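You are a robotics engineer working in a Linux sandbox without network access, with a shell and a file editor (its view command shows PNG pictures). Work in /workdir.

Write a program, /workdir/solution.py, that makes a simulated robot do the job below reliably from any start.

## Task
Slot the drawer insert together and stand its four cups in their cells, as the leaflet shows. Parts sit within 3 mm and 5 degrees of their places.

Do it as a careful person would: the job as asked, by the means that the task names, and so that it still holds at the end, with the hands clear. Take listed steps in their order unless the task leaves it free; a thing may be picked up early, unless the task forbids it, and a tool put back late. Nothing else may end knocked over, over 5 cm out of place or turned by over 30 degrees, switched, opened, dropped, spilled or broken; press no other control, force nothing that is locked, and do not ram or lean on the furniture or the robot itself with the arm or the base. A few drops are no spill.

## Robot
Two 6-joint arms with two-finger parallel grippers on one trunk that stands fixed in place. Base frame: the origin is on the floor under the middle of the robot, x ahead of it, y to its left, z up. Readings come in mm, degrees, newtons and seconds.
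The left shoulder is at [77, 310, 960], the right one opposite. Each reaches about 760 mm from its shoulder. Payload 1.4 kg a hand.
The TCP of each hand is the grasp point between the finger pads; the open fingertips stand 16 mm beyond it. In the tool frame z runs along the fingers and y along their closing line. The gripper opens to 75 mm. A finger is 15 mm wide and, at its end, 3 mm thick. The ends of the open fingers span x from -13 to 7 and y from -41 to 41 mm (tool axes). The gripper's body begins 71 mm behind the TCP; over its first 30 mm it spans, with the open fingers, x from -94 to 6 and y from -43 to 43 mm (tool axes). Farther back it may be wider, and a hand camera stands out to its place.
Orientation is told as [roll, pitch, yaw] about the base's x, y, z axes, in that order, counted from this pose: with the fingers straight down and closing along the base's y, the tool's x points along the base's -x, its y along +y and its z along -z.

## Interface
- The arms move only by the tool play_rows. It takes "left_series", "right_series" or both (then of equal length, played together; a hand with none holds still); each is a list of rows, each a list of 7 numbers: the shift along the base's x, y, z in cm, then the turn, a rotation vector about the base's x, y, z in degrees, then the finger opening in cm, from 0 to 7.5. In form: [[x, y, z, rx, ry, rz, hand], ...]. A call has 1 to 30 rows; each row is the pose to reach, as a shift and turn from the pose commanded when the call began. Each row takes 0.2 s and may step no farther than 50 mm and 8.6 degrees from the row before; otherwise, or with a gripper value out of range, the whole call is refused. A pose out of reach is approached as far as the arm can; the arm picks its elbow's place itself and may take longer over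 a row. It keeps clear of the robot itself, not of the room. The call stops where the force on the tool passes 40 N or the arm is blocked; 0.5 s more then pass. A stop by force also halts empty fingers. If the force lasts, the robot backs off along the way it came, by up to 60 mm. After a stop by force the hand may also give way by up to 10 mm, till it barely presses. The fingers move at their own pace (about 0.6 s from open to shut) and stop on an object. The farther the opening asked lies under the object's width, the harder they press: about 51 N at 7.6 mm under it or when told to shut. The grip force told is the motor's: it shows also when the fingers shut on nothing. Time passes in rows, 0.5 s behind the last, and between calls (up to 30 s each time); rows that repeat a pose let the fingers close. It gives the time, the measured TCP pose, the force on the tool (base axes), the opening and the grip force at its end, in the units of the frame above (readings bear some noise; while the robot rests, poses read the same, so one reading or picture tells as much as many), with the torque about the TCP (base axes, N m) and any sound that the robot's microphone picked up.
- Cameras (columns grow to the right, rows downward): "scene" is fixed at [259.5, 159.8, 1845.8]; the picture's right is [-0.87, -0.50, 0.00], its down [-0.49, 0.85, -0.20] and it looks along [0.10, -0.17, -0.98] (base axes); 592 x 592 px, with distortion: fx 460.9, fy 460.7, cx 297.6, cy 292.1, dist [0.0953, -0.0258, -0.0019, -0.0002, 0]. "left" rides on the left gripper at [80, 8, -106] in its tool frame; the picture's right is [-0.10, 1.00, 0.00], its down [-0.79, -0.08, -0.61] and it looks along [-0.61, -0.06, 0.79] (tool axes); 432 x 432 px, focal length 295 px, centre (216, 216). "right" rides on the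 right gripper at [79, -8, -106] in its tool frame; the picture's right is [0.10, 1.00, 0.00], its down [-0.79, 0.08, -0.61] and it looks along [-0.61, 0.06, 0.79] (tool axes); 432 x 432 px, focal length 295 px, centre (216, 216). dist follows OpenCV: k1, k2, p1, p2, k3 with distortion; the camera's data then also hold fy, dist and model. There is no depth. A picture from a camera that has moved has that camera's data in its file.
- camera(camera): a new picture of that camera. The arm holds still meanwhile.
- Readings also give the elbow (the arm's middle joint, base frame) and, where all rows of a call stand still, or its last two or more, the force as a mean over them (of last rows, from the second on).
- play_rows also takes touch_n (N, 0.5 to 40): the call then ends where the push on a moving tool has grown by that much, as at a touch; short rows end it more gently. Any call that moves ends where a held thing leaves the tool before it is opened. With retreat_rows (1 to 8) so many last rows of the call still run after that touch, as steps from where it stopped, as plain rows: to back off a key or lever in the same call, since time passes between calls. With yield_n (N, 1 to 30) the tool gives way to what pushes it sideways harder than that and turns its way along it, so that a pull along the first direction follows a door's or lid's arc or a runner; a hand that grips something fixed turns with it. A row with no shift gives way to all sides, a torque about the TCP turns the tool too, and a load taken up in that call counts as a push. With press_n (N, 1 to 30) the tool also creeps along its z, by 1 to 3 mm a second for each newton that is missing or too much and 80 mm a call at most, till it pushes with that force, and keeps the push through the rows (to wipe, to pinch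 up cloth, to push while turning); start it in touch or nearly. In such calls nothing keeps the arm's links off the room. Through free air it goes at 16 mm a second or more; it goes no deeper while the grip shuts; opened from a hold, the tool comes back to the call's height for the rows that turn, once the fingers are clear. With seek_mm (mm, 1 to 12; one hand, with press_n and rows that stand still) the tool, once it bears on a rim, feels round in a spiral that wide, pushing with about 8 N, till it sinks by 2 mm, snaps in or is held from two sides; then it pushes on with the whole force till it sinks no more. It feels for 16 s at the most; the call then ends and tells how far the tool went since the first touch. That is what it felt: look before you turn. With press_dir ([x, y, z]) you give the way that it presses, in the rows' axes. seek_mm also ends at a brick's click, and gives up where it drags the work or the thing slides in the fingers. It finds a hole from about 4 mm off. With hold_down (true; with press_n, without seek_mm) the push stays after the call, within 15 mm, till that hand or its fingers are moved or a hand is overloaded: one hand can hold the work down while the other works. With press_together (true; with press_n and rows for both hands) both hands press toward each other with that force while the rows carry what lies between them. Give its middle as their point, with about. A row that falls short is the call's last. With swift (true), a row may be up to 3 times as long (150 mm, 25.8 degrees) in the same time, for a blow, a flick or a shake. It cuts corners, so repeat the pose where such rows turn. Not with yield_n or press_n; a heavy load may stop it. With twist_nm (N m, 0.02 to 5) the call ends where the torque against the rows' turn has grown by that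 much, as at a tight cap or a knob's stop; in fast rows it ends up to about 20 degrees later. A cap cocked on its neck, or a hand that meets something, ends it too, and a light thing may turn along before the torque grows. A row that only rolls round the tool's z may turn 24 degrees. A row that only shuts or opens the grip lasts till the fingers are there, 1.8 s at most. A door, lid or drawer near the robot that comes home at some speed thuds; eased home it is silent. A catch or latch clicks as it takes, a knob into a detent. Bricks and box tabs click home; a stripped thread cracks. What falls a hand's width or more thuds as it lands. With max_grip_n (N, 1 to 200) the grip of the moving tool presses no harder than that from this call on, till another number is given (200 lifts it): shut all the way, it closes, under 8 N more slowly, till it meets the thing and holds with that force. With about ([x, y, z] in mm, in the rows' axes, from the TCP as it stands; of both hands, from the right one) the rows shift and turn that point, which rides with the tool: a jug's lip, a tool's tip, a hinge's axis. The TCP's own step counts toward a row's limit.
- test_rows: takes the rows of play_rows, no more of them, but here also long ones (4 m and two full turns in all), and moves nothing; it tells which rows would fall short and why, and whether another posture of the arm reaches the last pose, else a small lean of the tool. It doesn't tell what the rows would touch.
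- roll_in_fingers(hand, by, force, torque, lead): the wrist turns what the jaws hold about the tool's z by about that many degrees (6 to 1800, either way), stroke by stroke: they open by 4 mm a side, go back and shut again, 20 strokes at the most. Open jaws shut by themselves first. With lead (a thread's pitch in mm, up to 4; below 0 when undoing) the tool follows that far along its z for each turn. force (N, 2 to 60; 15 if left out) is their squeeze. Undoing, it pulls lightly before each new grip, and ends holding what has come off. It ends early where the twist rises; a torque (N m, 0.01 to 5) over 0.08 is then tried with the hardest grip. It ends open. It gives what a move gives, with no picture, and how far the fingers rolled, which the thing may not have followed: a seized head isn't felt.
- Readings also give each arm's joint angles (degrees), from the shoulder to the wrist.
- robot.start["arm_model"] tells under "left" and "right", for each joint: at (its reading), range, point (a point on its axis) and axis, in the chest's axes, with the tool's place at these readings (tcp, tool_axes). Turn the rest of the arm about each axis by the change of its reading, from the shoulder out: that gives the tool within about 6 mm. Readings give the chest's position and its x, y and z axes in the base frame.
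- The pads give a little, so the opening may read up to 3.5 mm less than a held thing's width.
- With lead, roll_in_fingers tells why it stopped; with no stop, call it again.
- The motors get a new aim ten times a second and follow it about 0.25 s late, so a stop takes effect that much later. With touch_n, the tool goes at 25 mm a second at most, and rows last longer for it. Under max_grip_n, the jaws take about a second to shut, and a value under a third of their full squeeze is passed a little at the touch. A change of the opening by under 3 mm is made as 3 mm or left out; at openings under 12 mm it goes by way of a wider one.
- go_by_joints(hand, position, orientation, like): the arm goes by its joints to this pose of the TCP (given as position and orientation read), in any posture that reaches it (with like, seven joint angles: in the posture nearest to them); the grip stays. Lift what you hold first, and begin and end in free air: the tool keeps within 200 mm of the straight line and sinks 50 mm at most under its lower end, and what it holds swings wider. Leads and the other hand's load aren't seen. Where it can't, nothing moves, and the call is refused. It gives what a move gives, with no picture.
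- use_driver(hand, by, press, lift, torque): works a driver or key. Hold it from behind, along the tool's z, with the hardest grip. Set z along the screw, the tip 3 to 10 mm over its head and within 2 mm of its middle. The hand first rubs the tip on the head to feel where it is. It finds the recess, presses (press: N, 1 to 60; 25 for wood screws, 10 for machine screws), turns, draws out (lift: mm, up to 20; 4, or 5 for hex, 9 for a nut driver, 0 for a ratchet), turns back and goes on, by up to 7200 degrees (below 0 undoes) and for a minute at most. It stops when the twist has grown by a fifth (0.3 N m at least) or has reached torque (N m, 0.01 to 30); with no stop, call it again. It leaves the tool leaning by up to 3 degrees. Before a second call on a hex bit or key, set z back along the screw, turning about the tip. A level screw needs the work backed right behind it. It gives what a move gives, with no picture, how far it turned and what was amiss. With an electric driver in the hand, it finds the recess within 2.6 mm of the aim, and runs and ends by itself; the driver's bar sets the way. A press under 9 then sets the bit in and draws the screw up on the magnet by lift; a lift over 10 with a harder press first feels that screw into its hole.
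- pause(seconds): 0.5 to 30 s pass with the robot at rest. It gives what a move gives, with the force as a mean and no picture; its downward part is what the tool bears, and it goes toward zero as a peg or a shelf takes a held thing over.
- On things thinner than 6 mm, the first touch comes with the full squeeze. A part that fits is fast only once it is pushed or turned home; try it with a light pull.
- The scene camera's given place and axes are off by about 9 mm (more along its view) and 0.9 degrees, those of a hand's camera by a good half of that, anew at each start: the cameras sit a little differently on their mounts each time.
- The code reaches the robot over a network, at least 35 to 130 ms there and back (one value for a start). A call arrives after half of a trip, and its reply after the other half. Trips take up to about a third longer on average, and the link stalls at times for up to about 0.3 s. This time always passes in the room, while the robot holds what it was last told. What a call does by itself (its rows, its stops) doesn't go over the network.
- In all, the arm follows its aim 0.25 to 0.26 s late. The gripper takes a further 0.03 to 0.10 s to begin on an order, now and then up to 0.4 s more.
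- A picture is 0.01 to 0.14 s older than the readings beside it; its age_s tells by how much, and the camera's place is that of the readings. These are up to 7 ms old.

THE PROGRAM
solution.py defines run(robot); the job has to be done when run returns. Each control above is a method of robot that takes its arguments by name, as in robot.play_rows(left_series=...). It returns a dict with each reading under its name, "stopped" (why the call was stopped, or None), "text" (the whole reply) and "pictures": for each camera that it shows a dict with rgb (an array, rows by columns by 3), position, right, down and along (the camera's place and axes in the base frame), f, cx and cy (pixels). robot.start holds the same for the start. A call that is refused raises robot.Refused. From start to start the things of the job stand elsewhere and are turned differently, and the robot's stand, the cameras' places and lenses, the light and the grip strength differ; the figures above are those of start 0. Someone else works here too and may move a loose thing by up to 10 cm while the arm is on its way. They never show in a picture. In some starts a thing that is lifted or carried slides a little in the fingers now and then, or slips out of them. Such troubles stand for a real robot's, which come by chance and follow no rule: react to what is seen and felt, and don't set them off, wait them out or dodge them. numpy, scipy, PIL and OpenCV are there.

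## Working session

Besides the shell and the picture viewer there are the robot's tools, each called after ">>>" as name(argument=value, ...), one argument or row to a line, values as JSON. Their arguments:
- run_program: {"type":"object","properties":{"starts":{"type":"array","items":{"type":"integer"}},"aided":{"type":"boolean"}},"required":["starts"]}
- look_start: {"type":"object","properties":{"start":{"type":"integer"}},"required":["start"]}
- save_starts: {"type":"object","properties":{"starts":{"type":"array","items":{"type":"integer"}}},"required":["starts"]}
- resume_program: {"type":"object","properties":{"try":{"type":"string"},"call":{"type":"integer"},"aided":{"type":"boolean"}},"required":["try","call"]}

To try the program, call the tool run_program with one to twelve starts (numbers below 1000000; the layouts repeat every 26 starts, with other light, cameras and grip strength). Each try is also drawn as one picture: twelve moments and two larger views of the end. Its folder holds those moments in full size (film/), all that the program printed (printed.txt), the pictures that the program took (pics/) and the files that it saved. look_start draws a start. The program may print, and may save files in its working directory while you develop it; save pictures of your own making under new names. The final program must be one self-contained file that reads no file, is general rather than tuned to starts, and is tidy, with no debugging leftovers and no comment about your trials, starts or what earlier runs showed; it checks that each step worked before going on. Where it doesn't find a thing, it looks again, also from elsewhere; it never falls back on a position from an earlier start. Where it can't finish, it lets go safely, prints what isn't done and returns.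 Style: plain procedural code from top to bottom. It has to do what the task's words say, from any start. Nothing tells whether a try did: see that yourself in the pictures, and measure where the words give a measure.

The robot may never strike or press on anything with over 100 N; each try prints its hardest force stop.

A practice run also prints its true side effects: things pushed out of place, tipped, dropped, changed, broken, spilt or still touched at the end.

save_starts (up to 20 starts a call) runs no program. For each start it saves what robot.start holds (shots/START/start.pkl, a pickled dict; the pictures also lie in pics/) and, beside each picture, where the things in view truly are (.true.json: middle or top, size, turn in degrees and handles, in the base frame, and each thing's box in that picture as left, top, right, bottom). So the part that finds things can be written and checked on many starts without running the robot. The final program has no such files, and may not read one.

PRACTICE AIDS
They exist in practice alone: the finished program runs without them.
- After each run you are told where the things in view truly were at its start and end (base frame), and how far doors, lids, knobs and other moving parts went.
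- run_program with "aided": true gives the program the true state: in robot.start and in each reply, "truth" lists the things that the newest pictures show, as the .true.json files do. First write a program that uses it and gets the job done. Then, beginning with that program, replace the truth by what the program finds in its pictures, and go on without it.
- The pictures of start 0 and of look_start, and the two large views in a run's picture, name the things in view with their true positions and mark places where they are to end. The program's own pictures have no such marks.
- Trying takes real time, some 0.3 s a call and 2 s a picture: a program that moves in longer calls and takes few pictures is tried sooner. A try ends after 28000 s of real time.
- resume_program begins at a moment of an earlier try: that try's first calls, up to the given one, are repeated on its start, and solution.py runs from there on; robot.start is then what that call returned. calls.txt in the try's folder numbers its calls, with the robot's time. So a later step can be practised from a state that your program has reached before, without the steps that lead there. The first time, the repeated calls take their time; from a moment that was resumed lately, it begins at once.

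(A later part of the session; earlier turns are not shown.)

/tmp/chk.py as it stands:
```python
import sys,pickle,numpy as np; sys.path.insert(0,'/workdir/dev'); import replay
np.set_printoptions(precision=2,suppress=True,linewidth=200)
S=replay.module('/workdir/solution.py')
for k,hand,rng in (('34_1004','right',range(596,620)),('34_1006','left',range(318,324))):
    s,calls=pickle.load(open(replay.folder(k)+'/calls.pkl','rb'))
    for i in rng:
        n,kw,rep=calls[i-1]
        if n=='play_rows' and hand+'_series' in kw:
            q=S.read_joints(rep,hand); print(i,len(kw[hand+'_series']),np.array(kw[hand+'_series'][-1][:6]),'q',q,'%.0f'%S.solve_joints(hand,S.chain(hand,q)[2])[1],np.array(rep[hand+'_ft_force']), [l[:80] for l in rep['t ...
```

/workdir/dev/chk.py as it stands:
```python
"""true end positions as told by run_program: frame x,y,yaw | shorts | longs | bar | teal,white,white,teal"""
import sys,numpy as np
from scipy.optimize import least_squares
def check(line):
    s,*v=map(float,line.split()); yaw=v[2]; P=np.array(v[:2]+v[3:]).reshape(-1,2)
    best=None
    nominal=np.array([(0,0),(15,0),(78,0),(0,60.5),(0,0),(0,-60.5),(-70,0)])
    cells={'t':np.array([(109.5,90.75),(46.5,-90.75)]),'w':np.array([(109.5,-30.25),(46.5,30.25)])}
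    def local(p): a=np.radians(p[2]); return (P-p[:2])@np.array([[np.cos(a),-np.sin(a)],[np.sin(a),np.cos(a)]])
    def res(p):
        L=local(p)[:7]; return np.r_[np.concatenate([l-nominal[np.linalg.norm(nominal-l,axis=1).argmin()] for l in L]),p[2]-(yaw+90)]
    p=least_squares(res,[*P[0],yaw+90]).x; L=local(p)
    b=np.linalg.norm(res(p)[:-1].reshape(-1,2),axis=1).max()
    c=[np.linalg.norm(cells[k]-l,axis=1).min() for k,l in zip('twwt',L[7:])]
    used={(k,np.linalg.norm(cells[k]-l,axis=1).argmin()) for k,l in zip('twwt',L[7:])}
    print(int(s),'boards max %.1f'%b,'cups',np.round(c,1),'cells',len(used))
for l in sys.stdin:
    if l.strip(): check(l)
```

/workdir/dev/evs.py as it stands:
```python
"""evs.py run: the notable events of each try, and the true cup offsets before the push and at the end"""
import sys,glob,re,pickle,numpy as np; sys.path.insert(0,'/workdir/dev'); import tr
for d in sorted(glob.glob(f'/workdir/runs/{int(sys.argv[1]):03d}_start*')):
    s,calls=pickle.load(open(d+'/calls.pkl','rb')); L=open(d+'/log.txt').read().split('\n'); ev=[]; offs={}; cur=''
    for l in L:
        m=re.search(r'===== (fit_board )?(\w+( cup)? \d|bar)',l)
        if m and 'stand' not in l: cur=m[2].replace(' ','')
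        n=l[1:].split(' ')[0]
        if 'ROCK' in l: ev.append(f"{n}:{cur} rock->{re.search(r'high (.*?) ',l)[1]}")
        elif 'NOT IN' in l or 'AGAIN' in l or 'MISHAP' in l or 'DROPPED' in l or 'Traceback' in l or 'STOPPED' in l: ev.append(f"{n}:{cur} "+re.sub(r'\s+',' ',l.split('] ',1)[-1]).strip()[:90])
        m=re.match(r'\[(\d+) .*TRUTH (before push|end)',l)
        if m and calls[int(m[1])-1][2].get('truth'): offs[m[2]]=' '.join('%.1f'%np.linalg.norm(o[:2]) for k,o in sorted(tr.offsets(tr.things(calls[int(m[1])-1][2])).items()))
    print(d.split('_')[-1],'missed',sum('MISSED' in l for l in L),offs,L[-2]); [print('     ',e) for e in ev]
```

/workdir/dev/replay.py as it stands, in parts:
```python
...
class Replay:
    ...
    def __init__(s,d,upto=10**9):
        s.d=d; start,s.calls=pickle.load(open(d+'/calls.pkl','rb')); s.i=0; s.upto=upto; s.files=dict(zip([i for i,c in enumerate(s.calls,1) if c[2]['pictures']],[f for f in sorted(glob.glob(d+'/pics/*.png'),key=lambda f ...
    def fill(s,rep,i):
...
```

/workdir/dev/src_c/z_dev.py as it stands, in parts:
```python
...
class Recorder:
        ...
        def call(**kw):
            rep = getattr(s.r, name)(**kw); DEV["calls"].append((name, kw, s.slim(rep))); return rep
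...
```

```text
truly, at the end (base frame, mm): insert frame middle [522.0, 106.0, 768.0], turned -90.0 degrees; short divider middle [538.0, 106.0, 771.0], turned -90.0 degrees; short divider middle [601.0, 106.0, 771.0], turned -90.0 degrees; long divider middle [523.0, 166.0, 771.0], turned 0.0 degrees; long divider middle [523.0, 106.0, 771.0], turned 0.0 degrees; long divider middle [522.0, 45.0, 771.0], turned 0.0 degrees; walnut rest bar middle [453.0, 106.0, 789.0], turned 90.0 degrees; teal insert cup middle [568.0, 15.0, 779.0], turned -1.0 degrees; white insert cup middle [631.0, 76.0, 779.0], turned 0.0 degrees; white insert cup middle [570.0, 136.0, 779.0], turned 1.0 degrees; teal insert cup middle [632.0, 196.0, 779.0], turned 89.0 degrees; brown mailer front wall middle [396.0, -500.0, 741.0], turned to 0.0 degrees (shut 90.0, open 0.0); brown mailer left front ear middle [397.0, -378.0, 741.0], turned to -0.0 degrees (shut 90.0, open 0.0); brown mailer right front ear middle [397.0, -622.0, 741.0], turned to -0.0 degrees (shut 90.0, open 0.0); brown mailer middle [490.0, -500.0, 741.0], turned -90.0 degrees; brown mailer left outer wall middle [490.0, -369.0, 741.0], turned to 0.0 degrees (shut 90.0, open 0.0)
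truly, parts that move: brown mailer front wall turns from 90 (shut) to 0 (open) degrees: 0 at the start, 0 to 0 on the way, 0 at the end; brown mailer left front ear turns from 90 (shut) to 0 (open) degrees: -0 at the start, -0 to -0 on the way, -0 at the end; brown mailer right front ear turns from 90 (shut) to 0 (open) degrees: -0 at the start, -0 to -0 on the way, -0 at the end; brown mailer left outer wall turns from 90 (shut) to 0 (open) degrees: 0 at the start, 0 to 0 on the way, 0 at the end; brown mailer left inner wall turns from 90 (shut) to 0 (open) degrees: 0 at the start, 0 to 0 on the way, 0 at the end; brown mailer left wall top turns from 90 (shut) to 0 (open) degrees: 0 at the start, 0 to 0 on the way, 0 at the end; brown mailer left back ear turns from 90 (shut) to 0 (open) degrees: 0 at the start, 0 to 0 on the way, 0 at the end; brown mailer left lid wing turns from 90 (shut) to 0 (open) degrees: 0 at the start, 0 to 0 on the way, 0 at the end
All dividers, the bar and the cups are in their places.

start 385: the program ran to its end; ended at 910 s after 552 calls; force stops 0; side effects: none; picture: runs/044_start385/film.png
truly, at the start (base frame, mm): insert frame middle [552.0, -92.0, 768.0], turned -93.0 degrees; short divider middle [525.0, 179.0, 765.0], turned 0.0 degrees; short divider middle [525.0, 111.0, 765.0], turned 0.0 degrees; long divider middle [525.0, 213.0, 765.0], turned 0.0 degrees; long divider middle [525.0, 145.0, 765.0], turned 0.0 degrees; long divider middle [525.0, 77.0, 765.0], turned 0.0 degrees; walnut rest bar middle [525.0, -260.0, 757.0], turned 0.0 degrees; teal insert cup middle [406.0, -383.0, 773.0], turned 12.0 degrees; white insert cup middle [675.0, -438.0, 773.0], turned 41.0 degrees;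 white insert cup middle [488.0, -336.0, 773.0], turned -89.0 degrees; teal insert cup middle [630.0, -318.0, 773.0], turned 59.0 degrees; brown mailer left inner wall middle [490.0, -498.0, 741.0], turned to 0.0 degrees (shut 90.0, open 0.0); brown mailer left wall top middle [490.0, -533.0, 741.0], turned to 0.0 degrees (shut 90.0, open 0.0); brown mailer left front ear middle [397.0, -578.0, 741.0], turned to -0.0 degrees (shut 90.0, open 0.0); brown mailer left outer wall middle [490.0, -569.0, 741.0], turned to 0.0 degrees (shut 90.0, open 0.0); brown mailer left back ear middle [582.0, -578.0, 741.0], turned to 0.0 degrees (shut 90.0, open 0.0)
truly, at the end (base frame, mm): insert frame middle [530.0, -91.0, 768.0], turned -91.0 degrees; short divider middle [545.0, -91.0, 771.0], turned -91.0 degrees; short divider middle [608.0, -92.0, 771.0], turned -91.0 degrees; long divider middle [531.0, -31.0, 771.0], turned -1.0 degrees; long divider middle [530.0, -91.0, 771.0], turned -1.0 degrees; long divider middle [529.0, -152.0, 771.0], turned -1.0 degrees; walnut rest bar middle [460.0, -90.0, 789.0], turned 89.0 degrees; teal insert cup middle [641.0, -2.0, 779.0], turned -1.0 degrees; white insert cup middle [577.0, -62.0, 779.0], turned 89.0 degrees; white insert cup middle [639.0, -123.0, 779.0], turned -90.0 degrees; teal insert cup middle [576.0, -183.0, 779.0], turned 88.0 degrees; brown mailer left front ear middle [397.0, -578.0, 741.0], turned to -0.0 degrees (shut 90.0, open 0.0); brown mailer left inner wall middle [490.0, -498.0, 741.0], turned to 0.0 degrees (shut 90.0, open 0.0); brown mailer left wall top middle [490.0, -533.0, 741.0], turned to 0.0 degrees (shut 90.0, open 0.0); brown mailer left outer wall middle [490.0, -569.0, 741.0], turned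 to 0.0 degrees (shut 90.0, open 0.0); brown mailer front wall middle [396.0, -700.0, 741.0], turned to 0.0 degrees (shut 90.0, open 0.0)
truly, parts that move: brown mailer left inner wall turns from 90 (shut) to 0 (open) degrees: 0 at the start, 0 to 0 on the way, 0 at the end; brown mailer left wall top turns from 90 (shut) to 0 (open) degrees: 0 at the start, 0 to 0 on the way, 0 at the end; brown mailer left front ear turns from 90 (shut) to 0 (open) degrees: -0 at the start, -0 to -0 on the way, -0 at the end; brown mailer left outer wall turns from 90 (shut) to 0 (open) degrees: 0 at the start, 0 to 0 on the way, 0 at the end; brown mailer left back ear turns from 90 (shut) to 0 (open) degrees: 0 at the start, 0 to 0 on the way, 0 at the end; brown mailer front wall turns from 90 (shut) to 0 (open) degrees: 0 at the start, 0 to 0 on the way, 0 at the end; brown mailer left lid wing turns from 90 (shut) to 0 (open) degrees: 0 at the start, 0 to 0 on the way, 0 at the end
All dividers, the bar and the cups are in their places.

start 386: the program ran to its end; ended at 1057 s after 616 calls; force stops 0; side effects: none; picture: runs/044_start386/film.png
truly, at the start (base frame, mm): insert frame middle [507.0, -39.0, 768.0], turned -85.0 degrees; short divider middle [525.0, 229.0, 765.0], turned 0.0 degrees; short divider middle [525.0, 161.0, 765.0], turned 0.0 degrees; long divider middle [525.0, 263.0, 765.0], turned 0.0 degrees; long divider middle [525.0, 195.0, 765.0], turned 0.0 degrees; long divider middle [525.0, 127.0, 765.0], turned 0.0 degrees; walnut rest bar middle [525.0, -210.0, 757.0], turned 0.0 degrees; teal insert cup middle [371.0, -436.0, 773.0], turned -35.0 degrees; white insert cup middle [420.0, -332.0, 773.0], turned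 -72.0 degrees; white insert cup middle [533.0, -375.0, 773.0], turned -155.0 degrees; teal insert cup middle [780.0, -234.0, 773.0], turned -22.0 degrees; brown mailer left front ear middle [397.0, -528.0, 741.0], turned to -0.0 degrees (shut 90.0, open 0.0); brown mailer front wall middle [396.0, -650.0, 741.0], turned to 0.0 degrees (shut 90.0, open 0.0); brown mailer left wall top middle [490.0, -483.0, 741.0], turned to 0.0 degrees (shut 90.0, open 0.0); brown mailer left outer wall middle [490.0, -519.0, 741.0], turned to 0.0 degrees (shut 90.0, open 0.0); brown mailer left inner wall middle [490.0, -448.0, 741.0], turned to 0.0 degrees (shut 90.0, open 0.0)
truly, at the end (base frame, mm): insert frame middle [483.0, -45.0, 768.0], turned -90.0 degrees; short divider middle [497.0, -45.0, 771.0], turned -90.0 degrees; short divider middle [560.0, -46.0, 771.0], turned -90.0 degrees; long divider middle [482.0, 15.0, 771.0], turned 0.0 degrees; long divider middle [482.0, -45.0, 771.0], turned 0.0 degrees; long divider middle [481.0, -106.0, 771.0], turned 0.0 degrees; walnut rest bar middle [412.0, -44.0, 789.0], turned 90.0 degrees; teal insert cup middle [592.0, 45.0, 779.0], turned -1.0 degrees; white insert cup middle [591.0, -76.0, 779.0], turned -90.0 degrees; white insert cup middle [528.0, -15.0, 779.0], turned 180.0 degrees; teal insert cup middle [527.0, -136.0, 779.0], turned 0.0 degrees; brown mailer left front ear middle [397.0, -528.0, 741.0], turned to -0.0 degrees (shut 90.0, open 0.0); brown mailer left inner wall middle [490.0, -448.0, 741.0], turned to 0.0 degrees (shut 90.0, open 0.0); brown mailer left wall top middle [490.0, -483.0, 741.0], turned to 0.0 degrees (shut 90.0, open 0.0); brown mailer left outer wall middle [490.0, -519.0, 741.0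], turned to 0.0 degrees (shut 90.0, open 0.0); brown mailer front wall middle [396.0, -650.0, 741.0], turned to 0.0 degrees (shut 90.0, open 0.0)
truly, parts that move: brown mailer left front ear turns from 90 (shut) to 0 (open) degrees: -0 at the start, -0 to -0 on the way, -0 at the end; brown mailer front wall turns from 90 (shut) to 0 (open) degrees: 0 at the start, 0 to 0 on the way, 0 at the end; brown mailer left wall top turns from 90 (shut) to 0 (open) degrees: 0 at the start, 0 to 0 on the way, 0 at the end; brown mailer left outer wall turns from 90 (shut) to 0 (open) degrees: 0 at the start, 0 to 0 on the way, 0 at the end; brown mailer left inner wall turns from 90 (shut) to 0 (open) degrees: 0 at the start, 0 to 0 on the way, 0 at the end; brown mailer left back ear turns from 90 (shut) to 0 (open) degrees: 0 at the start, 0 to 0 on the way, 0 at the end; brown mailer left lid wing turns from 90 (shut) to 0 (open) degrees: 0 at the start, 0 to 0 on the way, 0 at the end
All dividers, the bar and the cups are in their places.
```

```bash
cd /workdir && python3 dev/chk.py <<'E'
374 501 4 -91 516 4 579 2 503 65 501 4 500 -56 432 6 613 91 609 -29 548 34 548 -89
376 484 -94 -92 499 -95 562 -96 486 -34 484 -94 482 -155 414 -92 595 -6 592 -128 532 -64 527 -185
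377 541 4 -92 555 3 619 1 543 64 541 4 538 -57 471 6 584 -88 649 -31 590 33 653 89
378 517 7 -90 533 7 596 7 518 67 518 7 518 -54 448 7 563 -85 626 -24 563 36 628 97
379 466 7 -90 481 7 544 7 466 68 466 7 466 -53 396 8 513 -83 514 38 575 -23 575 98
380 486 7 -91 502 6 564 5 488 67 487 6 485 -54 417 7 530 -86 594 -26 533 35 596 94
381 508 -91 -90 523 -91 586 -91 508 -30 508 -91 508 -151 438 -91 554 -182 617 -122 554 -62 617 -1
382 509 -43 -91 525 -44 588 -45 511 17 509 -43 508 -104 439 -42 619 44 619 -75 557 -14 553 -135
383 529 56 -91 544 56 607 55 530 117 529 56 528 -4 459 57 639 146 639 26 575 86 576 -35
384 522 106 -90 538 106 601 106 523 166 523 106 522 45 453 106 568 15 631 76 570 136 632 196
385 530 -91 -91 545 -91 608 -92 531 -31 530 -91 529 -152 460 -90 641 -2 577 -62 639 -123 576 -183
386 483 -45 -90 497 -45 560 -46 482 15 482 -45 481 -106 412 -44 592 45 591 -76 528 -15 527 -136
E
for d in runs/044_start*; do echo $d pauses $(grep -c pause $d/calls.txt) $(md5sum < $d/solution.py | cut -c1-8) "$(cat $d/printed.txt | tr '\n' ' ')"; done; tail -22 runs/044_start374/calls.txt | tr '\n' ';'; ls runs/044_start374/pics | sort -n | tail -8
```

```text
374 boards max 0.7 cups [1.2 1.  0.9 2.8] cells 4
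376 boards max 0.6 cups [1.5 0.6 1.5 1.5] cells 4
377 boards max 0.7 cups [0.7 0.5 1.9 1.4] cells 4
378 boards max 0.9 cups [1.8 1.5 1.8 0.9] cells 4
379 boards max 0.5 cups [1.  1.5 0.5 0.9] cells 4
380 boards max 0.9 cups [1.6 1.5 1.  2. ] cells 4
381 boards max 0.4 cups [0.6 1.  1.5 1. ] cells 4
382 boards max 0.7 cups [2.1 1.2 0.4 1. ] cells 4
383 boards max 0.3 cups [1.1 2.  1.  1.9] cells 4
384 boards max 0.7 cups [1.  1.3 0.7 0.6] cells 4
385 boards max 0.4 cups [0.2 0.5 0.1 1. ] cells 4
386 boards max 1.0 cups [0.5 0.4 0.8 0.7] cells 4
runs/044_start374 pauses 0 bfc610fb Not in place: teal cup 2. 
runs/044_start376 pauses 1 bfc610fb All dividers, the bar and the cups are in their places. 
runs/044_start377 pauses 0 bfc610fb All dividers, the bar and the cups are in their places. 
runs/044_start378 pauses 0 bfc610fb All dividers, the bar and the cups are in their places. 
runs/044_start379 pauses 0 bfc610fb All dividers, the bar and the cups are in their places. 
runs/044_start380 pauses 0 bfc610fb All dividers, the bar and the cups are in their places. 
runs/044_start381 pauses 0 bfc610fb All dividers, the bar and the cups are in their places. 
runs/044_start382 pauses 0 bfc610fb All dividers, the bar and the cups are in their places. 
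runs/044_start383 pauses 0 bfc610fb All dividers, the bar and the cups are in their places. 
runs/044_start384 pauses 0 bfc610fb All dividers, the bar and the cups are in their places. 
runs/044_start385 pauses 0 bfc610fb All dividers, the bar and the cups are in their places. 
runs/044_start386 pauses 2 bfc610fb All dividers, the bar and the cups are in their places. 
570 939.4 s play_rows;571 940.6 s play_rows;572 941.8 s play_rows;573 942.9 s play_rows;574 944.1 s play_rows;575 946.5 s play_rows;576 947.6 s play_rows;577 950.0 s play_rows;578 953.8 s play_rows;579 955.3 s play_rows;580 957.1 s play_rows;581 959.7 s play_rows;582 961.6 s play_rows;583 964.8 s play_rows;584 964.8 s camera;585 968.5 s play_rows;586 968.5 s camera;587 973.7 s play_rows;588 978.1 s play_rows;589 978.1 s camera;590 980.4 s play_rows;591 984.7 s play_rows;623_left.json
623_left.png
639_left.json
639_left.png
641_left.json
641_left.png
644_right.json
644_right.png
```

View /workdir/runs/044_start374/film.png

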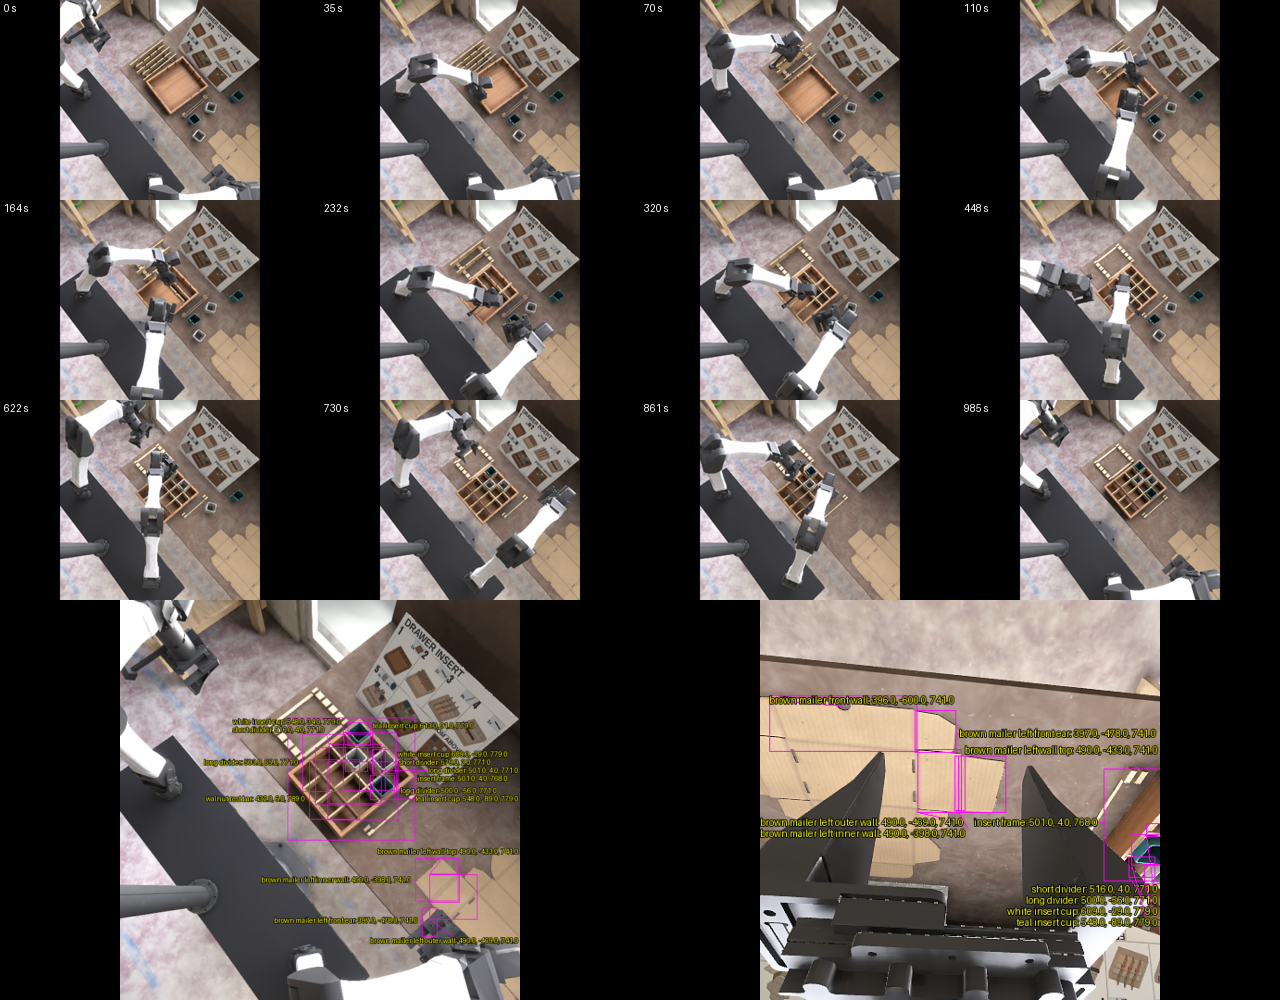

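```bash
cd /workdir && awk '$1>=505' runs/044_start374/calls.txt | sed 's/ s / /; s/play_rows/p/; s/camera/CAM/' | tr '\n' ';'; echo; cat dev/tr.py; cat src/z_dev.py | head -70
```

```text
505 783.8 p;506 783.8 CAM;507 786.1 p;508 786.1 CAM;509 787.8 p;510 788.9 p;511 790.1 p;512 792.7 p;513 793.8 p;514 796.6 p;515 800.0 p;516 800.1 CAM;517 803.5 p;518 807.1 p;519 807.2 CAM;520 808.2 CAM;521 812.4 p;522 813.8 p;523 814.9 p;524 815.0 CAM;525 816.0 CAM;526 817.7 p;527 817.8 CAM;528 818.5 CAM;529 820.8 p;530 820.9 CAM;531 821.7 CAM;532 824.2 p;533 824.4 CAM;534 825.4 CAM;535 831.7 p;536 831.7 CAM;537 832.8 CAM;538 839.8 p;539 839.9 CAM;540 840.5 CAM;541 843.2 p;542 843.3 CAM;543 844.0 CAM;544 845.9 p;545 845.9 CAM;546 860.7 CAM;547 862.5 p;548 863.7 p;549 865.0 p;550 865.0 CAM;551 865.8 CAM;552 867.5 p;553 868.7 p;554 868.7 CAM;555 883.0 CAM;556 895.7 p;557 896.9 p;558 898.0 p;559 898.1 CAM;560 910.7 CAM;561 922.3 p;562 924.9 p;563 926.6 p;564 926.6 CAM;565 932.0 p;566 934.6 p;567 934.6 CAM;568 937.2 p;569 937.3 CAM;570 939.4 p;571 940.6 p;572 941.8 p;573 942.9 p;574 944.1 p;575 946.5 p;576 947.6 p;577 950.0 p;578 953.8 p;579 955.3 p;580 957.1 p;581 959.7 p;582 961.6 p;583 964.8 p;584 964.8 CAM;585 968.5 p;586 968.5 CAM;587 973.7 p;588 978.1 p;589 978.1 CAM;590 980.4 p;591 984.7 p;
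"""tr.py run: true cup offsets (aided runs) at the TRUTH moments"""
import sys,glob,re,pickle,numpy as np
np.set_printoptions(precision=1,suppress=True,linewidth=200)
CELLS=np.array([(109.5,90.75),(109.5,-30.25),(46.5,30.25),(46.5,-90.75)])
def things(rep):
    t=rep.get('truth'); return t['things'] if isinstance(t,dict) else t
def frame_of(T):
    """frame pose from the frame and the boards"""
    f=[t for t in T if t['name']=='insert frame']
    if not f: return None
    f=f[0]; c=np.array(f['centre'][:2]); a=np.radians(f['yaw']+90)
    A=[[1/.29,0,0],[0,1/.29,0],[0,0,1/np.radians(.29)]]; b=[0,0,0]
    R=np.array([[np.cos(a),-np.sin(a)],[np.sin(a),np.cos(a)]])
    for t in T:
        if t['name'] in('short divider','long divider') and abs(t['centre'][2]-771)<2:
            p=R.T@(t['centre'][:2]-c); dy=(t['yaw']-f['yaw']+45)%90-45
            A.append([0,0,1/np.radians(.35)]); b.append(np.radians(dy)/np.radians(.35))
            if t['name'][0]=='s':
                n=min((78,15),key=lambda v:abs(v-p[0])); A+= [[1/.4,0,0],[0,1/.6,n/.6]]; b+=[(p[0]-n)/.4,p[1]/.6]
            else:
                n=min((-60.5,0,60.5),key=lambda v:abs(v-p[1])); A+=[[1/.6,0,-n/.6],[0,1/.4,0]]; b+=[p[0]/.6,(p[1]-n)/.4]
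    d=np.linalg.lstsq(np.array(A),np.array(b),rcond=None)[0]; c=c+R@d[:2]; a+=d[2]
    return c,np.array([[np.cos(a),-np.sin(a)],[np.sin(a),np.cos(a)]])
def offsets(T):
    F=frame_of(T); out={}
    if F is None: return out
    for t in T:
        if 'cup' in t['name'] and 'insert' in t['name']:
            p=F[1].T@(t['centre'][:2]-F[0]); k=np.linalg.norm(CELLS-p,axis=1).argmin()
            if np.linalg.norm(CELLS[k]-p)<15: out[k]=np.r_[p-CELLS[k],t['centre'][2]-779,t['tilt']]
    return out
if __name__=='__main__':
  for d in sorted(glob.glob(f'/workdir/runs/{int(sys.argv[1]):03d}_start*')):
    s,calls=pickle.load(open(d+'/calls.pkl','rb')); L=open(d+'/log.txt').read().split('\n')
    rows={}; have=set(); cur=None; last=''
    for l in L:
        if 'centre' in l: last=re.sub(r'\s+',' ',l.split('centre')[1])
        if ' tilt ' in l: tl=re.sub(r'\s+',' ',l.split('tilt')[1])
        if 'SEAT' in l and 'cup' in l and cur is not None: rows[cur]['seat']=np.array([float(v) for v in re.search(r'cup \d \[(.*?)\]',l)[1].split()])[:2]
        m=re.match(r'\[(\d+) .*TRUTH (held|open|risen|before push|end)',l)
        if m:
            o=offsets(things(calls[int(m[1])-1][2]))
            if m[2]=='held': cur=None; c0=last
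            if m[2] in('held','open','risen'):
                new=[k for k in o if k not in have]
                if new: cur=new[0]; rows.setdefault(cur,{})[m[2]]=o[cur]; rows[cur]['vis']=c0; rows[cur]['tl']=tl
                if m[2]=='risen': have|=set(o)
            else:
                for k in o: rows.setdefault(k,{})[m[2]]=o[k]
    print('##',d.split('_')[-1])
    for k,r in sorted(rows.items()):
        print(k,'vis',r.get('vis'),'held',r.get('held'),'open',r.get('open',np.zeros(0))[:2],'risen',r.get('risen',np.zeros(0))[:2],'seat',r.get('seat'),'pre',r.get('before push',np.zeros(0))[:2],'end',r.get('end',np.zeros(0))[:2])
import pickle, time, os, traceback
np.set_printoptions(precision=2, suppress=True, linewidth=200)
DEV = {"log": [], "calls": [], "n": 0, "draw": False, "ims": [], "views": []}
def note(*a):
    DEV["log"].append("[%d %.0fs] " % (len(DEV["calls"]), now["reply"]["time_s"]) + " ".join(("%.2f" % x) if isinstance(x, float) else str(x) for x in a))
def truth(tag, name):
    rep = now["robot"].camera(camera="scene")
    note("   TRUTH", tag, name)
def overlay(view, fit, k=2):
    im = cv2.resize(view["picture"]["rgb"], None, fx=k, fy=k, interpolation=cv2.INTER_CUBIC)[..., ::-1].copy()
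    m = cv2.resize(view["mask"].astype(np.uint8), None, fx=k, fy=k, interpolation=0)
    cv2.drawContours(im, cv2.findContours(m, cv2.RETR_LIST, cv2.CHAIN_APPROX_SIMPLE)[0], -1, (255, 80, 0), 1)
    if fit:
        f = lambda q: tuple(np.rint(((q + .5) * k - .5) * 16).astype(int).tolist())
        for p, t, s in zip(fit["edges"]["pixels"], fit["edges"]["tangent"], fit["support"]):
            cv2.line(im, f(p - t * .7), f(p + t * .7), (0, 255, 0) if s > .4 else (255, 0, 255), 1, cv2.LINE_AA, 4)
    return im
def trace_fit(view, found, fit):
    note("  fit", view["camera"][:-7], "u%.1f" % norm(fit["u"]), " ".join("%s:%.0f/%d" % (n.replace(" ", ""), s.sum(), len(s)) for n, s in found.items()))
    if DEV["draw"]:
        DEV["ims"].append((len(DEV["calls"]), view["camera"][:-7], list(found), all(len(s) < 10 or s.mean() > .47 for s in found.values()), cv2.imencode(".jpg", overlay(view, fit))[1]))
class Recorder:
    def __init__(s, robot):
        s.r = robot; s.start = robot.start; s.Refused = robot.Refused; DEV["start"] = s.slim(robot.start)
    def slim(s, rep):
        return {**{k: v for k, v in rep.items() if k != "pictures"}, "pictures": {c: {k: v for k, v in p.items() if k != "rgb"} for c, p in rep.get("pictures", {}).items()}}
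    def __getattr__(s, name):
        def call(**kw):
            rep = getattr(s.r, name)(**kw); DEV["calls"].append((name, kw, s.slim(rep))); return rep
        return call
_run = run
def run(robot):
    t = time.process_time()
    try: _run(Recorder(robot))
    except Exception: DEV["log"].append(traceback.format_exc()); print(traceback.format_exc()[-600:])
    DEV["log"].append("cpu %.0f" % (time.process_time() - t))
    if not DEV.get("replay"):
        open("log.txt", "w").write("\n".join(DEV["log"]) + "\n")
        pickle.dump((DEV["start"], DEV["calls"]), open("calls.pkl", "wb"))
```

```bash
cd /workdir && cat > dev/pix.py <<'E'
"""pix.py folder call...: montage of the pictures taken at these calls"""
import glob,os,sys,cv2,numpy as np
d=sys.argv[1]; want=[int(v) for v in sys.argv[2:]]
cams=[int(l.split()[0]) for l in open(d+'/calls.txt') if l.split()[-1]=='camera']
files=[f for f in sorted(glob.glob(d+'/pics/*.png'),key=lambda f:int(os.path.basename(f).split('_')[0])) if '/000_' not in f]
m=dict(zip(cams,files)); ims=[]
for n in want:
    im=cv2.resize(cv2.imread(m[n]),(432,432)); cv2.putText(im,f'{n} {os.path.basename(m[n])}',(4,16),0,0.5,(0,255,255),1); ims.append(im)
while len(ims)%4: ims.append(ims[0]*0)
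cv2.imwrite('/workdir/pics/pix.png',np.vstack([np.hstack(ims[i:i+4]) for i in range(0,len(ims),4)]))
E
python3 dev/pix.py runs/044_start374 542 543 545 546 559 560 564 589; cat src/d_vision.py | sed -n '1,400p' | grep -n "^def " ; grep -n "^def " src/c_state.py src/f_find.py
```

```text
7:def project(picture, points):
19:def rays(picture, pixels):
26:def hand_solids(hand, T, gap):
34:def robot_mask(view):
56:def snap(camera):
68:def solids(x):
73:def cast(origin, directions, poses):
95:def visible_edges(view, name, x, poses):
136:def edge_strength(view, edges, offsets, spread):
157:def all_edges(view, slopes, x):
167:def rough_fits(view, edges):
199:def fine_fit(view, slopes, basis, u, windows):
226:def match(view, names):
249:def accept(fit):
255:def fit_further(view, names, fit):
277:def observe(view, names):
292:def look(hand, *names):
src/c_state.py:10:def add_unknowns(mean, sigma):
src/c_state.py:18:def declare(name, shape=None):
src/c_state.py:23:def put(name, parent, T, sigma):
src/c_state.py:31:def known(name):
src/c_state.py:35:def with_load(name):
src/c_state.py:40:def size_of(name):
src/c_state.py:45:def loosen(name, sigma):
src/c_state.py:50:def allow_slide(name, shift, angle, swing=0, drop=0):
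src/c_state.py:60:def true_joints(hand, q, x):
src/c_state.py:65:def true_tool(hand, q, x):
src/c_state.py:72:def where(name, x=None):
src/c_state.py:84:def unknowns_of(name):
src/c_state.py:92:def sensitivity(name, seen_from):
src/c_state.py:105:def joints_for(hand, T):
src/c_state.py:114:def read_pose(reply, hand):
src/c_state.py:119:def read_joints(reply, hand):
src/c_state.py:129:def take_readings(reply):
src/c_state.py:151:def camera_pose(picture):
src/c_state.py:156:def begin(robot):
src/f_find.py:3:def tones_at(view, points):
src/f_find.py:15:def stencil(inner, outer, yaw, radius, cell):
src/f_find.py:25:def scan(view, heights, region, channel, patterns, yaws, number, apart):
src/f_find.py:43:def square(x, y):
src/f_find.py:47:def set_on_table(name, x, y, yaw, spread, turn_spread):
src/f_find.py:51:def try_places(view, name, places, spread, turn_spread, count):
src/f_find.py:65:def spot_frame(view):
src/f_find.py:71:def spot_rack(view):
src/f_find.py:79:def spot_holder(view):
src/f_find.py:86:def spot_cups(view):
src/f_find.py:102:def search(names, spot, hand, sights):
src/f_find.py:123:def park():
src/f_find.py:128:def find_frame(hand):
src/f_find.py:134:def find_rack():
src/f_find.py:139:def find_holder():
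src/f_find.py:144:def find_cups():
src/f_find.py:151:def find_front():
```

View /workdir/pics/pix.png

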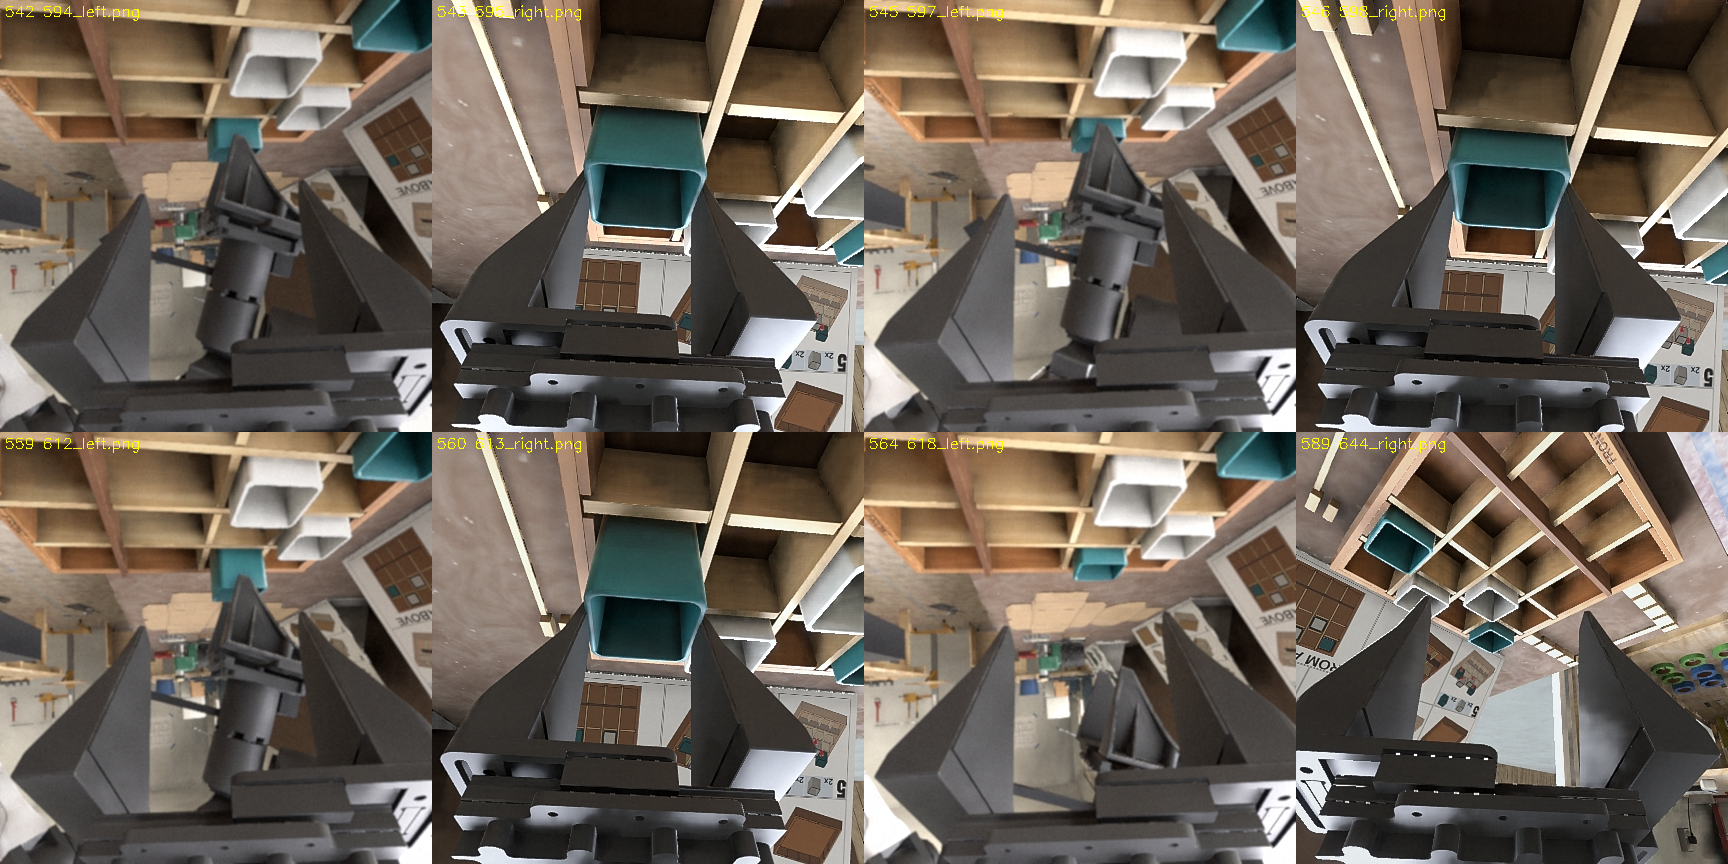

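```bash
cd /workdir && sed -n '222,300p' src/d_vision.py; sed -n '45,58p' src/c_state.py; python3 dev/build.py
```

```text
    return {"u": u, "covariance": inv(information), "score": (support - 0.3).sum() - 0.5 * u @ u,
            "count": support.sum(), "share": support.mean(), "edges": edges, "support": support}


def match(view, names):
    """The best fit of some things, with what stands in them, to a view. The filter stays as it is."""
    owners = {part: name for name in names for part in with_load(name)} | {name: name for name in names}
    H = np.vstack([sensitivity(part, view["camera"]) for part in owners])
    scales, ways = np.linalg.eigh(H @ now["P"] @ H.T)
    basis = now["P"] @ H.T @ ways[:, scales > 1e-6] / np.sqrt(scales[scales > 1e-6])
    slopes = dict(zip(owners, np.split(H @ basis, len(owners))))
    edges = all_edges(view, slopes, now["x"])
    if edges is None:
        return None
    fits = [fine_fit(view, slopes, basis, u, (4, 2.5)) for u in [np.zeros(basis.shape[1]), *rough_fits(view, edges)]]
    fits = [fit for fit in fits if fit]
    fit = fits and fine_fit(view, slopes, basis, max(fits, key=lambda f: f["score"])["u"], (2, 1.5))
    if not fit:
        return None
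    owner = np.array(list(owners.values()))[fit["edges"]["owner"]]
    found = {name: fit["support"][(owner == name) & (fit["edges"]["alone"] | (fit["support"] > 0.4))] for name in names}
    trace_fit(view, found, fit)  #DEV
    return {**fit, "basis": basis,
            "seen": [name for name, support in found.items() if support.sum() >= 8 and support.mean() >= 0.47],
            "missed": [name for name, support in found.items() if len(support) >= 10 and support.mean() < 0.47]}


def accept(fit):
    basis = fit["basis"]
    now["x"] = now["x"] + basis @ fit["u"]
    now["P"] = now["P"] - basis @ (np.eye(len(fit["u"])) - fit["covariance"]) @ basis.T


def fit_further(view, names, fit):
    """Fit again, allowing that the missed things have moved. If that finds them, the filter allows it too."""
    x, P = now["x"], now["P"]
    best = fit["score"] + 4, fit, x, P
    held = [name for name in fit["missed"] if things[name]["parent"] in HANDS]
    if any(name not in CUPS and view["camera"].startswith(things[name]["parent"]) for name in held):
        return fit   # a board shows only its edge to the hand that holds it
    for swing, drop in product((0, 13, -13, 26, -26, 39), (0, 20)) if held else [(0, 0)]:
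        now.update(x=x.copy(), P=P.copy())
        for name in fit["missed"]:
            if name in held:
                allow_slide(name, 6, 6, swing, drop)
            else:
                loosen(name, [3, 2, 6, 2, 2, 1] if things[name]["parent"] else [20, 20, 0, 0, 0, 7])
        second = match(view, names)
        if second and second["score"] > best[0] and set(second["seen"]) & set(fit["missed"]):
            best = second["score"], second, now["x"], now["P"]
    note("  MISSED", fit["missed"], "->", best[1]["missed"])  #DEV
    now.update(x=best[2], P=best[3])
    return best[1]


def observe(view, names):
    """Fit things to a view and tell the filter. Gives those that were seen."""
    names = [name for name in names if known(name)]
    fit = match(view, names) if names else None
    if fit and fit["missed"]:
        fit = fit_further(view, names, fit)
    if fit and fit["missed"]:
        names = [name for name in names if name not in fit["missed"]]
        fit = match(view, names) if names else None
    if not fit or not fit["seen"]:
        return []
    accept(fit)
    return fit["seen"]


def look(hand, *names):
    return observe(snap(hand), names)


def loosen(name, sigma):
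    slot = things[name]["slot"]
    now["P"][slot, slot] += np.square(sigma)


def allow_slide(name, shift, angle, swing=0, drop=0):
    """A held part may have dropped between the pads and swung about them, by about the guessed amounts."""
    slot, pads = things[name]["slot"], inv(things[name]["pose"])[:3, 3]
    slid = pose(pads, [0, swing, 0]) @ pose(-pads - [0, 0, drop]) @ pose(*now["x"][slot].reshape(2, 3))
    now["x"][slot] = difference(np.eye(4), slid)
    way = np.r_[np.radians(np.cross(pads - slid[:3, 3], [0, 1, 0])), 0, 1, 0]
    now["P"][np.ix_(slot, slot)] += np.outer(way, way) * angle ** 2
    loosen(name, [shift, 0.05, shift, 0.1, 0, 0.1])

1914 lines
```

>>> run_program(
  starts=[374],
  aided=true,
)

```text
start 374: the program ran to its end; ended at 895 s after 607 calls; force stops 0; side effects: none; picture: runs/045_start374/film.png
truly, at the start (base frame, mm): insert frame middle [526.0, 17.0, 768.0], turned -94.0 degrees; short divider middle [525.0, 279.0, 765.0], turned 0.0 degrees; short divider middle [525.0, 211.0, 765.0], turned 0.0 degrees; long divider middle [525.0, 313.0, 765.0], turned 0.0 degrees; long divider middle [525.0, 245.0, 765.0], turned 0.0 degrees; long divider middle [525.0, 177.0, 765.0], turned 0.0 degrees; walnut rest bar middle [525.0, -160.0, 757.0], turned 0.0 degrees; teal insert cup middle [453.0, -218.0, 773.0], turned -94.0 degrees; white insert cup middle [408.0, -305.0, 773.0], turned -80.0 degrees; white insert cup middle [579.0, -231.0, 773.0], turned -148.0 degrees; teal insert cup middle [753.0, -285.0, 773.0], turned -2.0 degrees; brown mailer left front ear middle [397.0, -478.0, 741.0], turned to -0.0 degrees (shut 90.0, open 0.0); brown mailer front wall middle [396.0, -600.0, 741.0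], turned to 0.0 degrees (shut 90.0, open 0.0); brown mailer left outer wall middle [490.0, -469.0, 741.0], turned to 0.0 degrees (shut 90.0, open 0.0); brown mailer left wall top middle [490.0, -433.0, 741.0], turned to 0.0 degrees (shut 90.0, open 0.0); brown mailer left inner wall middle [490.0, -398.0, 741.0], turned to 0.0 degrees (shut 90.0, open 0.0)
truly, at the end (base frame, mm): insert frame middle [503.0, 7.0, 768.0], turned -90.0 degrees; short divider middle [518.0, 7.0, 771.0], turned -91.0 degrees; short divider middle [581.0, 6.0, 771.0], turned -91.0 degrees; long divider middle [504.0, 67.0, 771.0], turned -1.0 degrees; long divider middle [503.0, 7.0, 771.0], turned -1.0 degrees; long divider middle [502.0, -54.0, 771.0], turned -1.0 degrees; walnut rest bar middle [433.0, 8.0, 789.0], turned 89.0 degrees; teal insert cup middle [614.0, 96.0, 779.0], turned -91.0 degrees; white insert cup middle [611.0, -25.0, 779.0], turned -91.0 degrees; white insert cup middle [549.0, 38.0, 779.0], turned -180.0 degrees; teal insert cup middle [549.0, -84.0, 779.0], turned -1.0 degrees; brown mailer left front ear middle [397.0, -478.0, 741.0], turned to -0.0 degrees (shut 90.0, open 0.0); brown mailer front wall middle [396.0, -600.0, 741.0], turned to 0.0 degrees (shut 90.0, open 0.0); brown mailer left wall top middle [490.0, -433.0, 741.0], turned to 0.0 degrees (shut 90.0, open 0.0); brown mailer left outer wall middle [490.0, -469.0, 741.0], turned to 0.0 degrees (shut 90.0, open 0.0); brown mailer left inner wall middle [490.0, -398.0, 741.0], turned to 0.0 degrees (shut 90.0, open 0.0)
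truly, parts that move: brown mailer left front ear turns from 90 (shut) to 0 (open) degrees: -0 at the start, -0 to -0 on the way, -0 at the end; brown mailer front wall turns from 90 (shut) to 0 (open) degrees: 0 at the start, 0 to 0 on the way, 0 at the end; brown mailer left outer wall turns from 90 (shut) to 0 (open) degrees: 0 at the start, 0 to 0 on the way, 0 at the end; brown mailer left wall top turns from 90 (shut) to 0 (open) degrees: 0 at the start, 0 to 0 on the way, 0 at the end; brown mailer left inner wall turns from 90 (shut) to 0 (open) degrees: 0 at the start, 0 to 0 on the way, 0 at the end; brown mailer left back ear turns from 90 (shut) to 0 (open) degrees: 0 at the start, 0 to 0 on the way, 0 at the end; brown mailer left lid wing turns from 90 (shut) to 0 (open) degrees: 0 at the start, 0 to 0 on the way, 0 at the end
All dividers, the bar and the cups are in their places.
```

```bash
cd /workdir && python3 dev/evs.py 45; n=$(grep -n "===== teal cup 2" runs/045_start374/log.txt | tail -1 | cut -d: -f1); tail -n +$n runs/045_start374/log.txt | grep -A200 -m1 "step" | grep -v "in hand" | sed 's/  */ /g' | cut -c1-130 | tail -52
```

```text
start374 missed 0 {'before push': '1.4 1.3 0.5 0.6', 'end': '0.3 1.1 1.8 0.9'} cpu 106
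[563 819s] step [-0.75 0.69 3.95 0.16 1.79 0.09] high 4.8 F [-0.4 -0.3 2.3]
[565 822s] fit left u0.9 frame:218/336 tealcup2:14/21
[566 822s] fit right u1.1 frame:121/148 tealcup2:15/21
[566 822s] step [-0.76 0.51 -0.95 0.27 0.61 0.04] high -0.6 F [6. 3.2 0. ]
[568 828s] fit left u0.7 frame:225/341 tealcup2:10/13
[569 828s] fit right u1.0 frame:115/143 tealcup2:15/20
[569 828s] step [ 0.84 0.17 1.73 0.31 -0.45 -0.22] high 2.1 F [-6.9 -4.5 -0.5]
[571 832s] fit left u0.3 frame:223/340 tealcup2:7/8
[572 832s] fit right u1.0 frame:107/132 tealcup2:12/16
[572 832s] step [ 0.39 -0.54 -0.07 0.09 0.11 -0.19] high 0.0 F [-0.5 -0.4 2.4]
[574 834s] fit left u0.6 frame:220/338 tealcup2:5/6
[575 834s] fit right u0.9 frame:104/133 tealcup2:11/14
[575 834s] centre [ 1.09 -0.01 10.69]
[575 834s] tilt [ 0.28 -0.41 -0.14] tool [0.01 1. ]
[576 834s] TRUTH held teal cup 2
[578 837s] TRUTH open teal cup 2
[581 841s] TRUTH risen teal cup 2
[582 841s] fit left u1.1 frame:229/340 tealcup2:21/27
[582 841s] SEAT teal cup 2 [ 0.36 -0.05 -0.12] [ 0.12 -0. 0.07] True
[582 841s] ===== empty_hands
[583 841s] TRUTH before push None
[583 841s] ===== shift_frame 513.10
[586 849s] fit left u1.3 frame:129/190
[588 852s] fit left u0.5 frame:86/121
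[592 860s] grip frame [-0.28 -0.4 0.13 0.04 0.1 -0.07] gap 11.80 56.90
[597 872s] view left -40 42 380
[599 875s] fit left u0.6 frame:373/528
[599 875s] frame [-9.77 -2.44 0. 0. 0. -0.42]
[599 875s] ===== inspect
[599 875s] view left -40 35 340
[601 878s] fit left u2.9 frame:75/96 short1:25/32 short2:42/58 long1:44/61 long2:41/57 long3:42/55 bar:40/62 whitecup2:24/26 tealc
[601 878s] view right 40 45 340
[601 878s] parks left -91.45
[604 888s] fit right u3.3 frame:101/116 short1:26/30 short2:54/61 long1:44/51 long2:47/57 long3:42/52 bar:53/63 whitecup2:8/10 tea
[604 888s] END short 1 [78. 0.] [-0.12 0.09 0.03] 2
[604 888s] END short 2 [15. 0.] [-0.2 0.16 0.21] 2
[604 888s] END long 1 [ 0. -60.5] [-0.15 -0.32 0.24] 2
[604 888s] END long 2 [0. 0.] [ 0.02 -0.25 0.13] 2
[604 888s] END long 3 [ 0. 60.5] [-0.07 -0.08 -0.01] 2
[604 888s] END bar [-69.5 0. ] [-0.1 0.01 0.18] 2
[604 888s] END white cup 2 [109.5 -30.25] [-0.22 -1.11 0.33] 2
[604 888s] END teal cup 1 [109.5 90.75] [ 1.81 -0.86 0.08] 2
[604 888s] END white cup 1 [46.5 30.25] [0.25 0.18 0.48] 2
[604 888s] END teal cup 2 [ 46.5 -90.75] [ 1.08 -0.77 0.1 ] 2
[604 888s] ===== park
[607 894s] TRUTH end None
cpu 106
```

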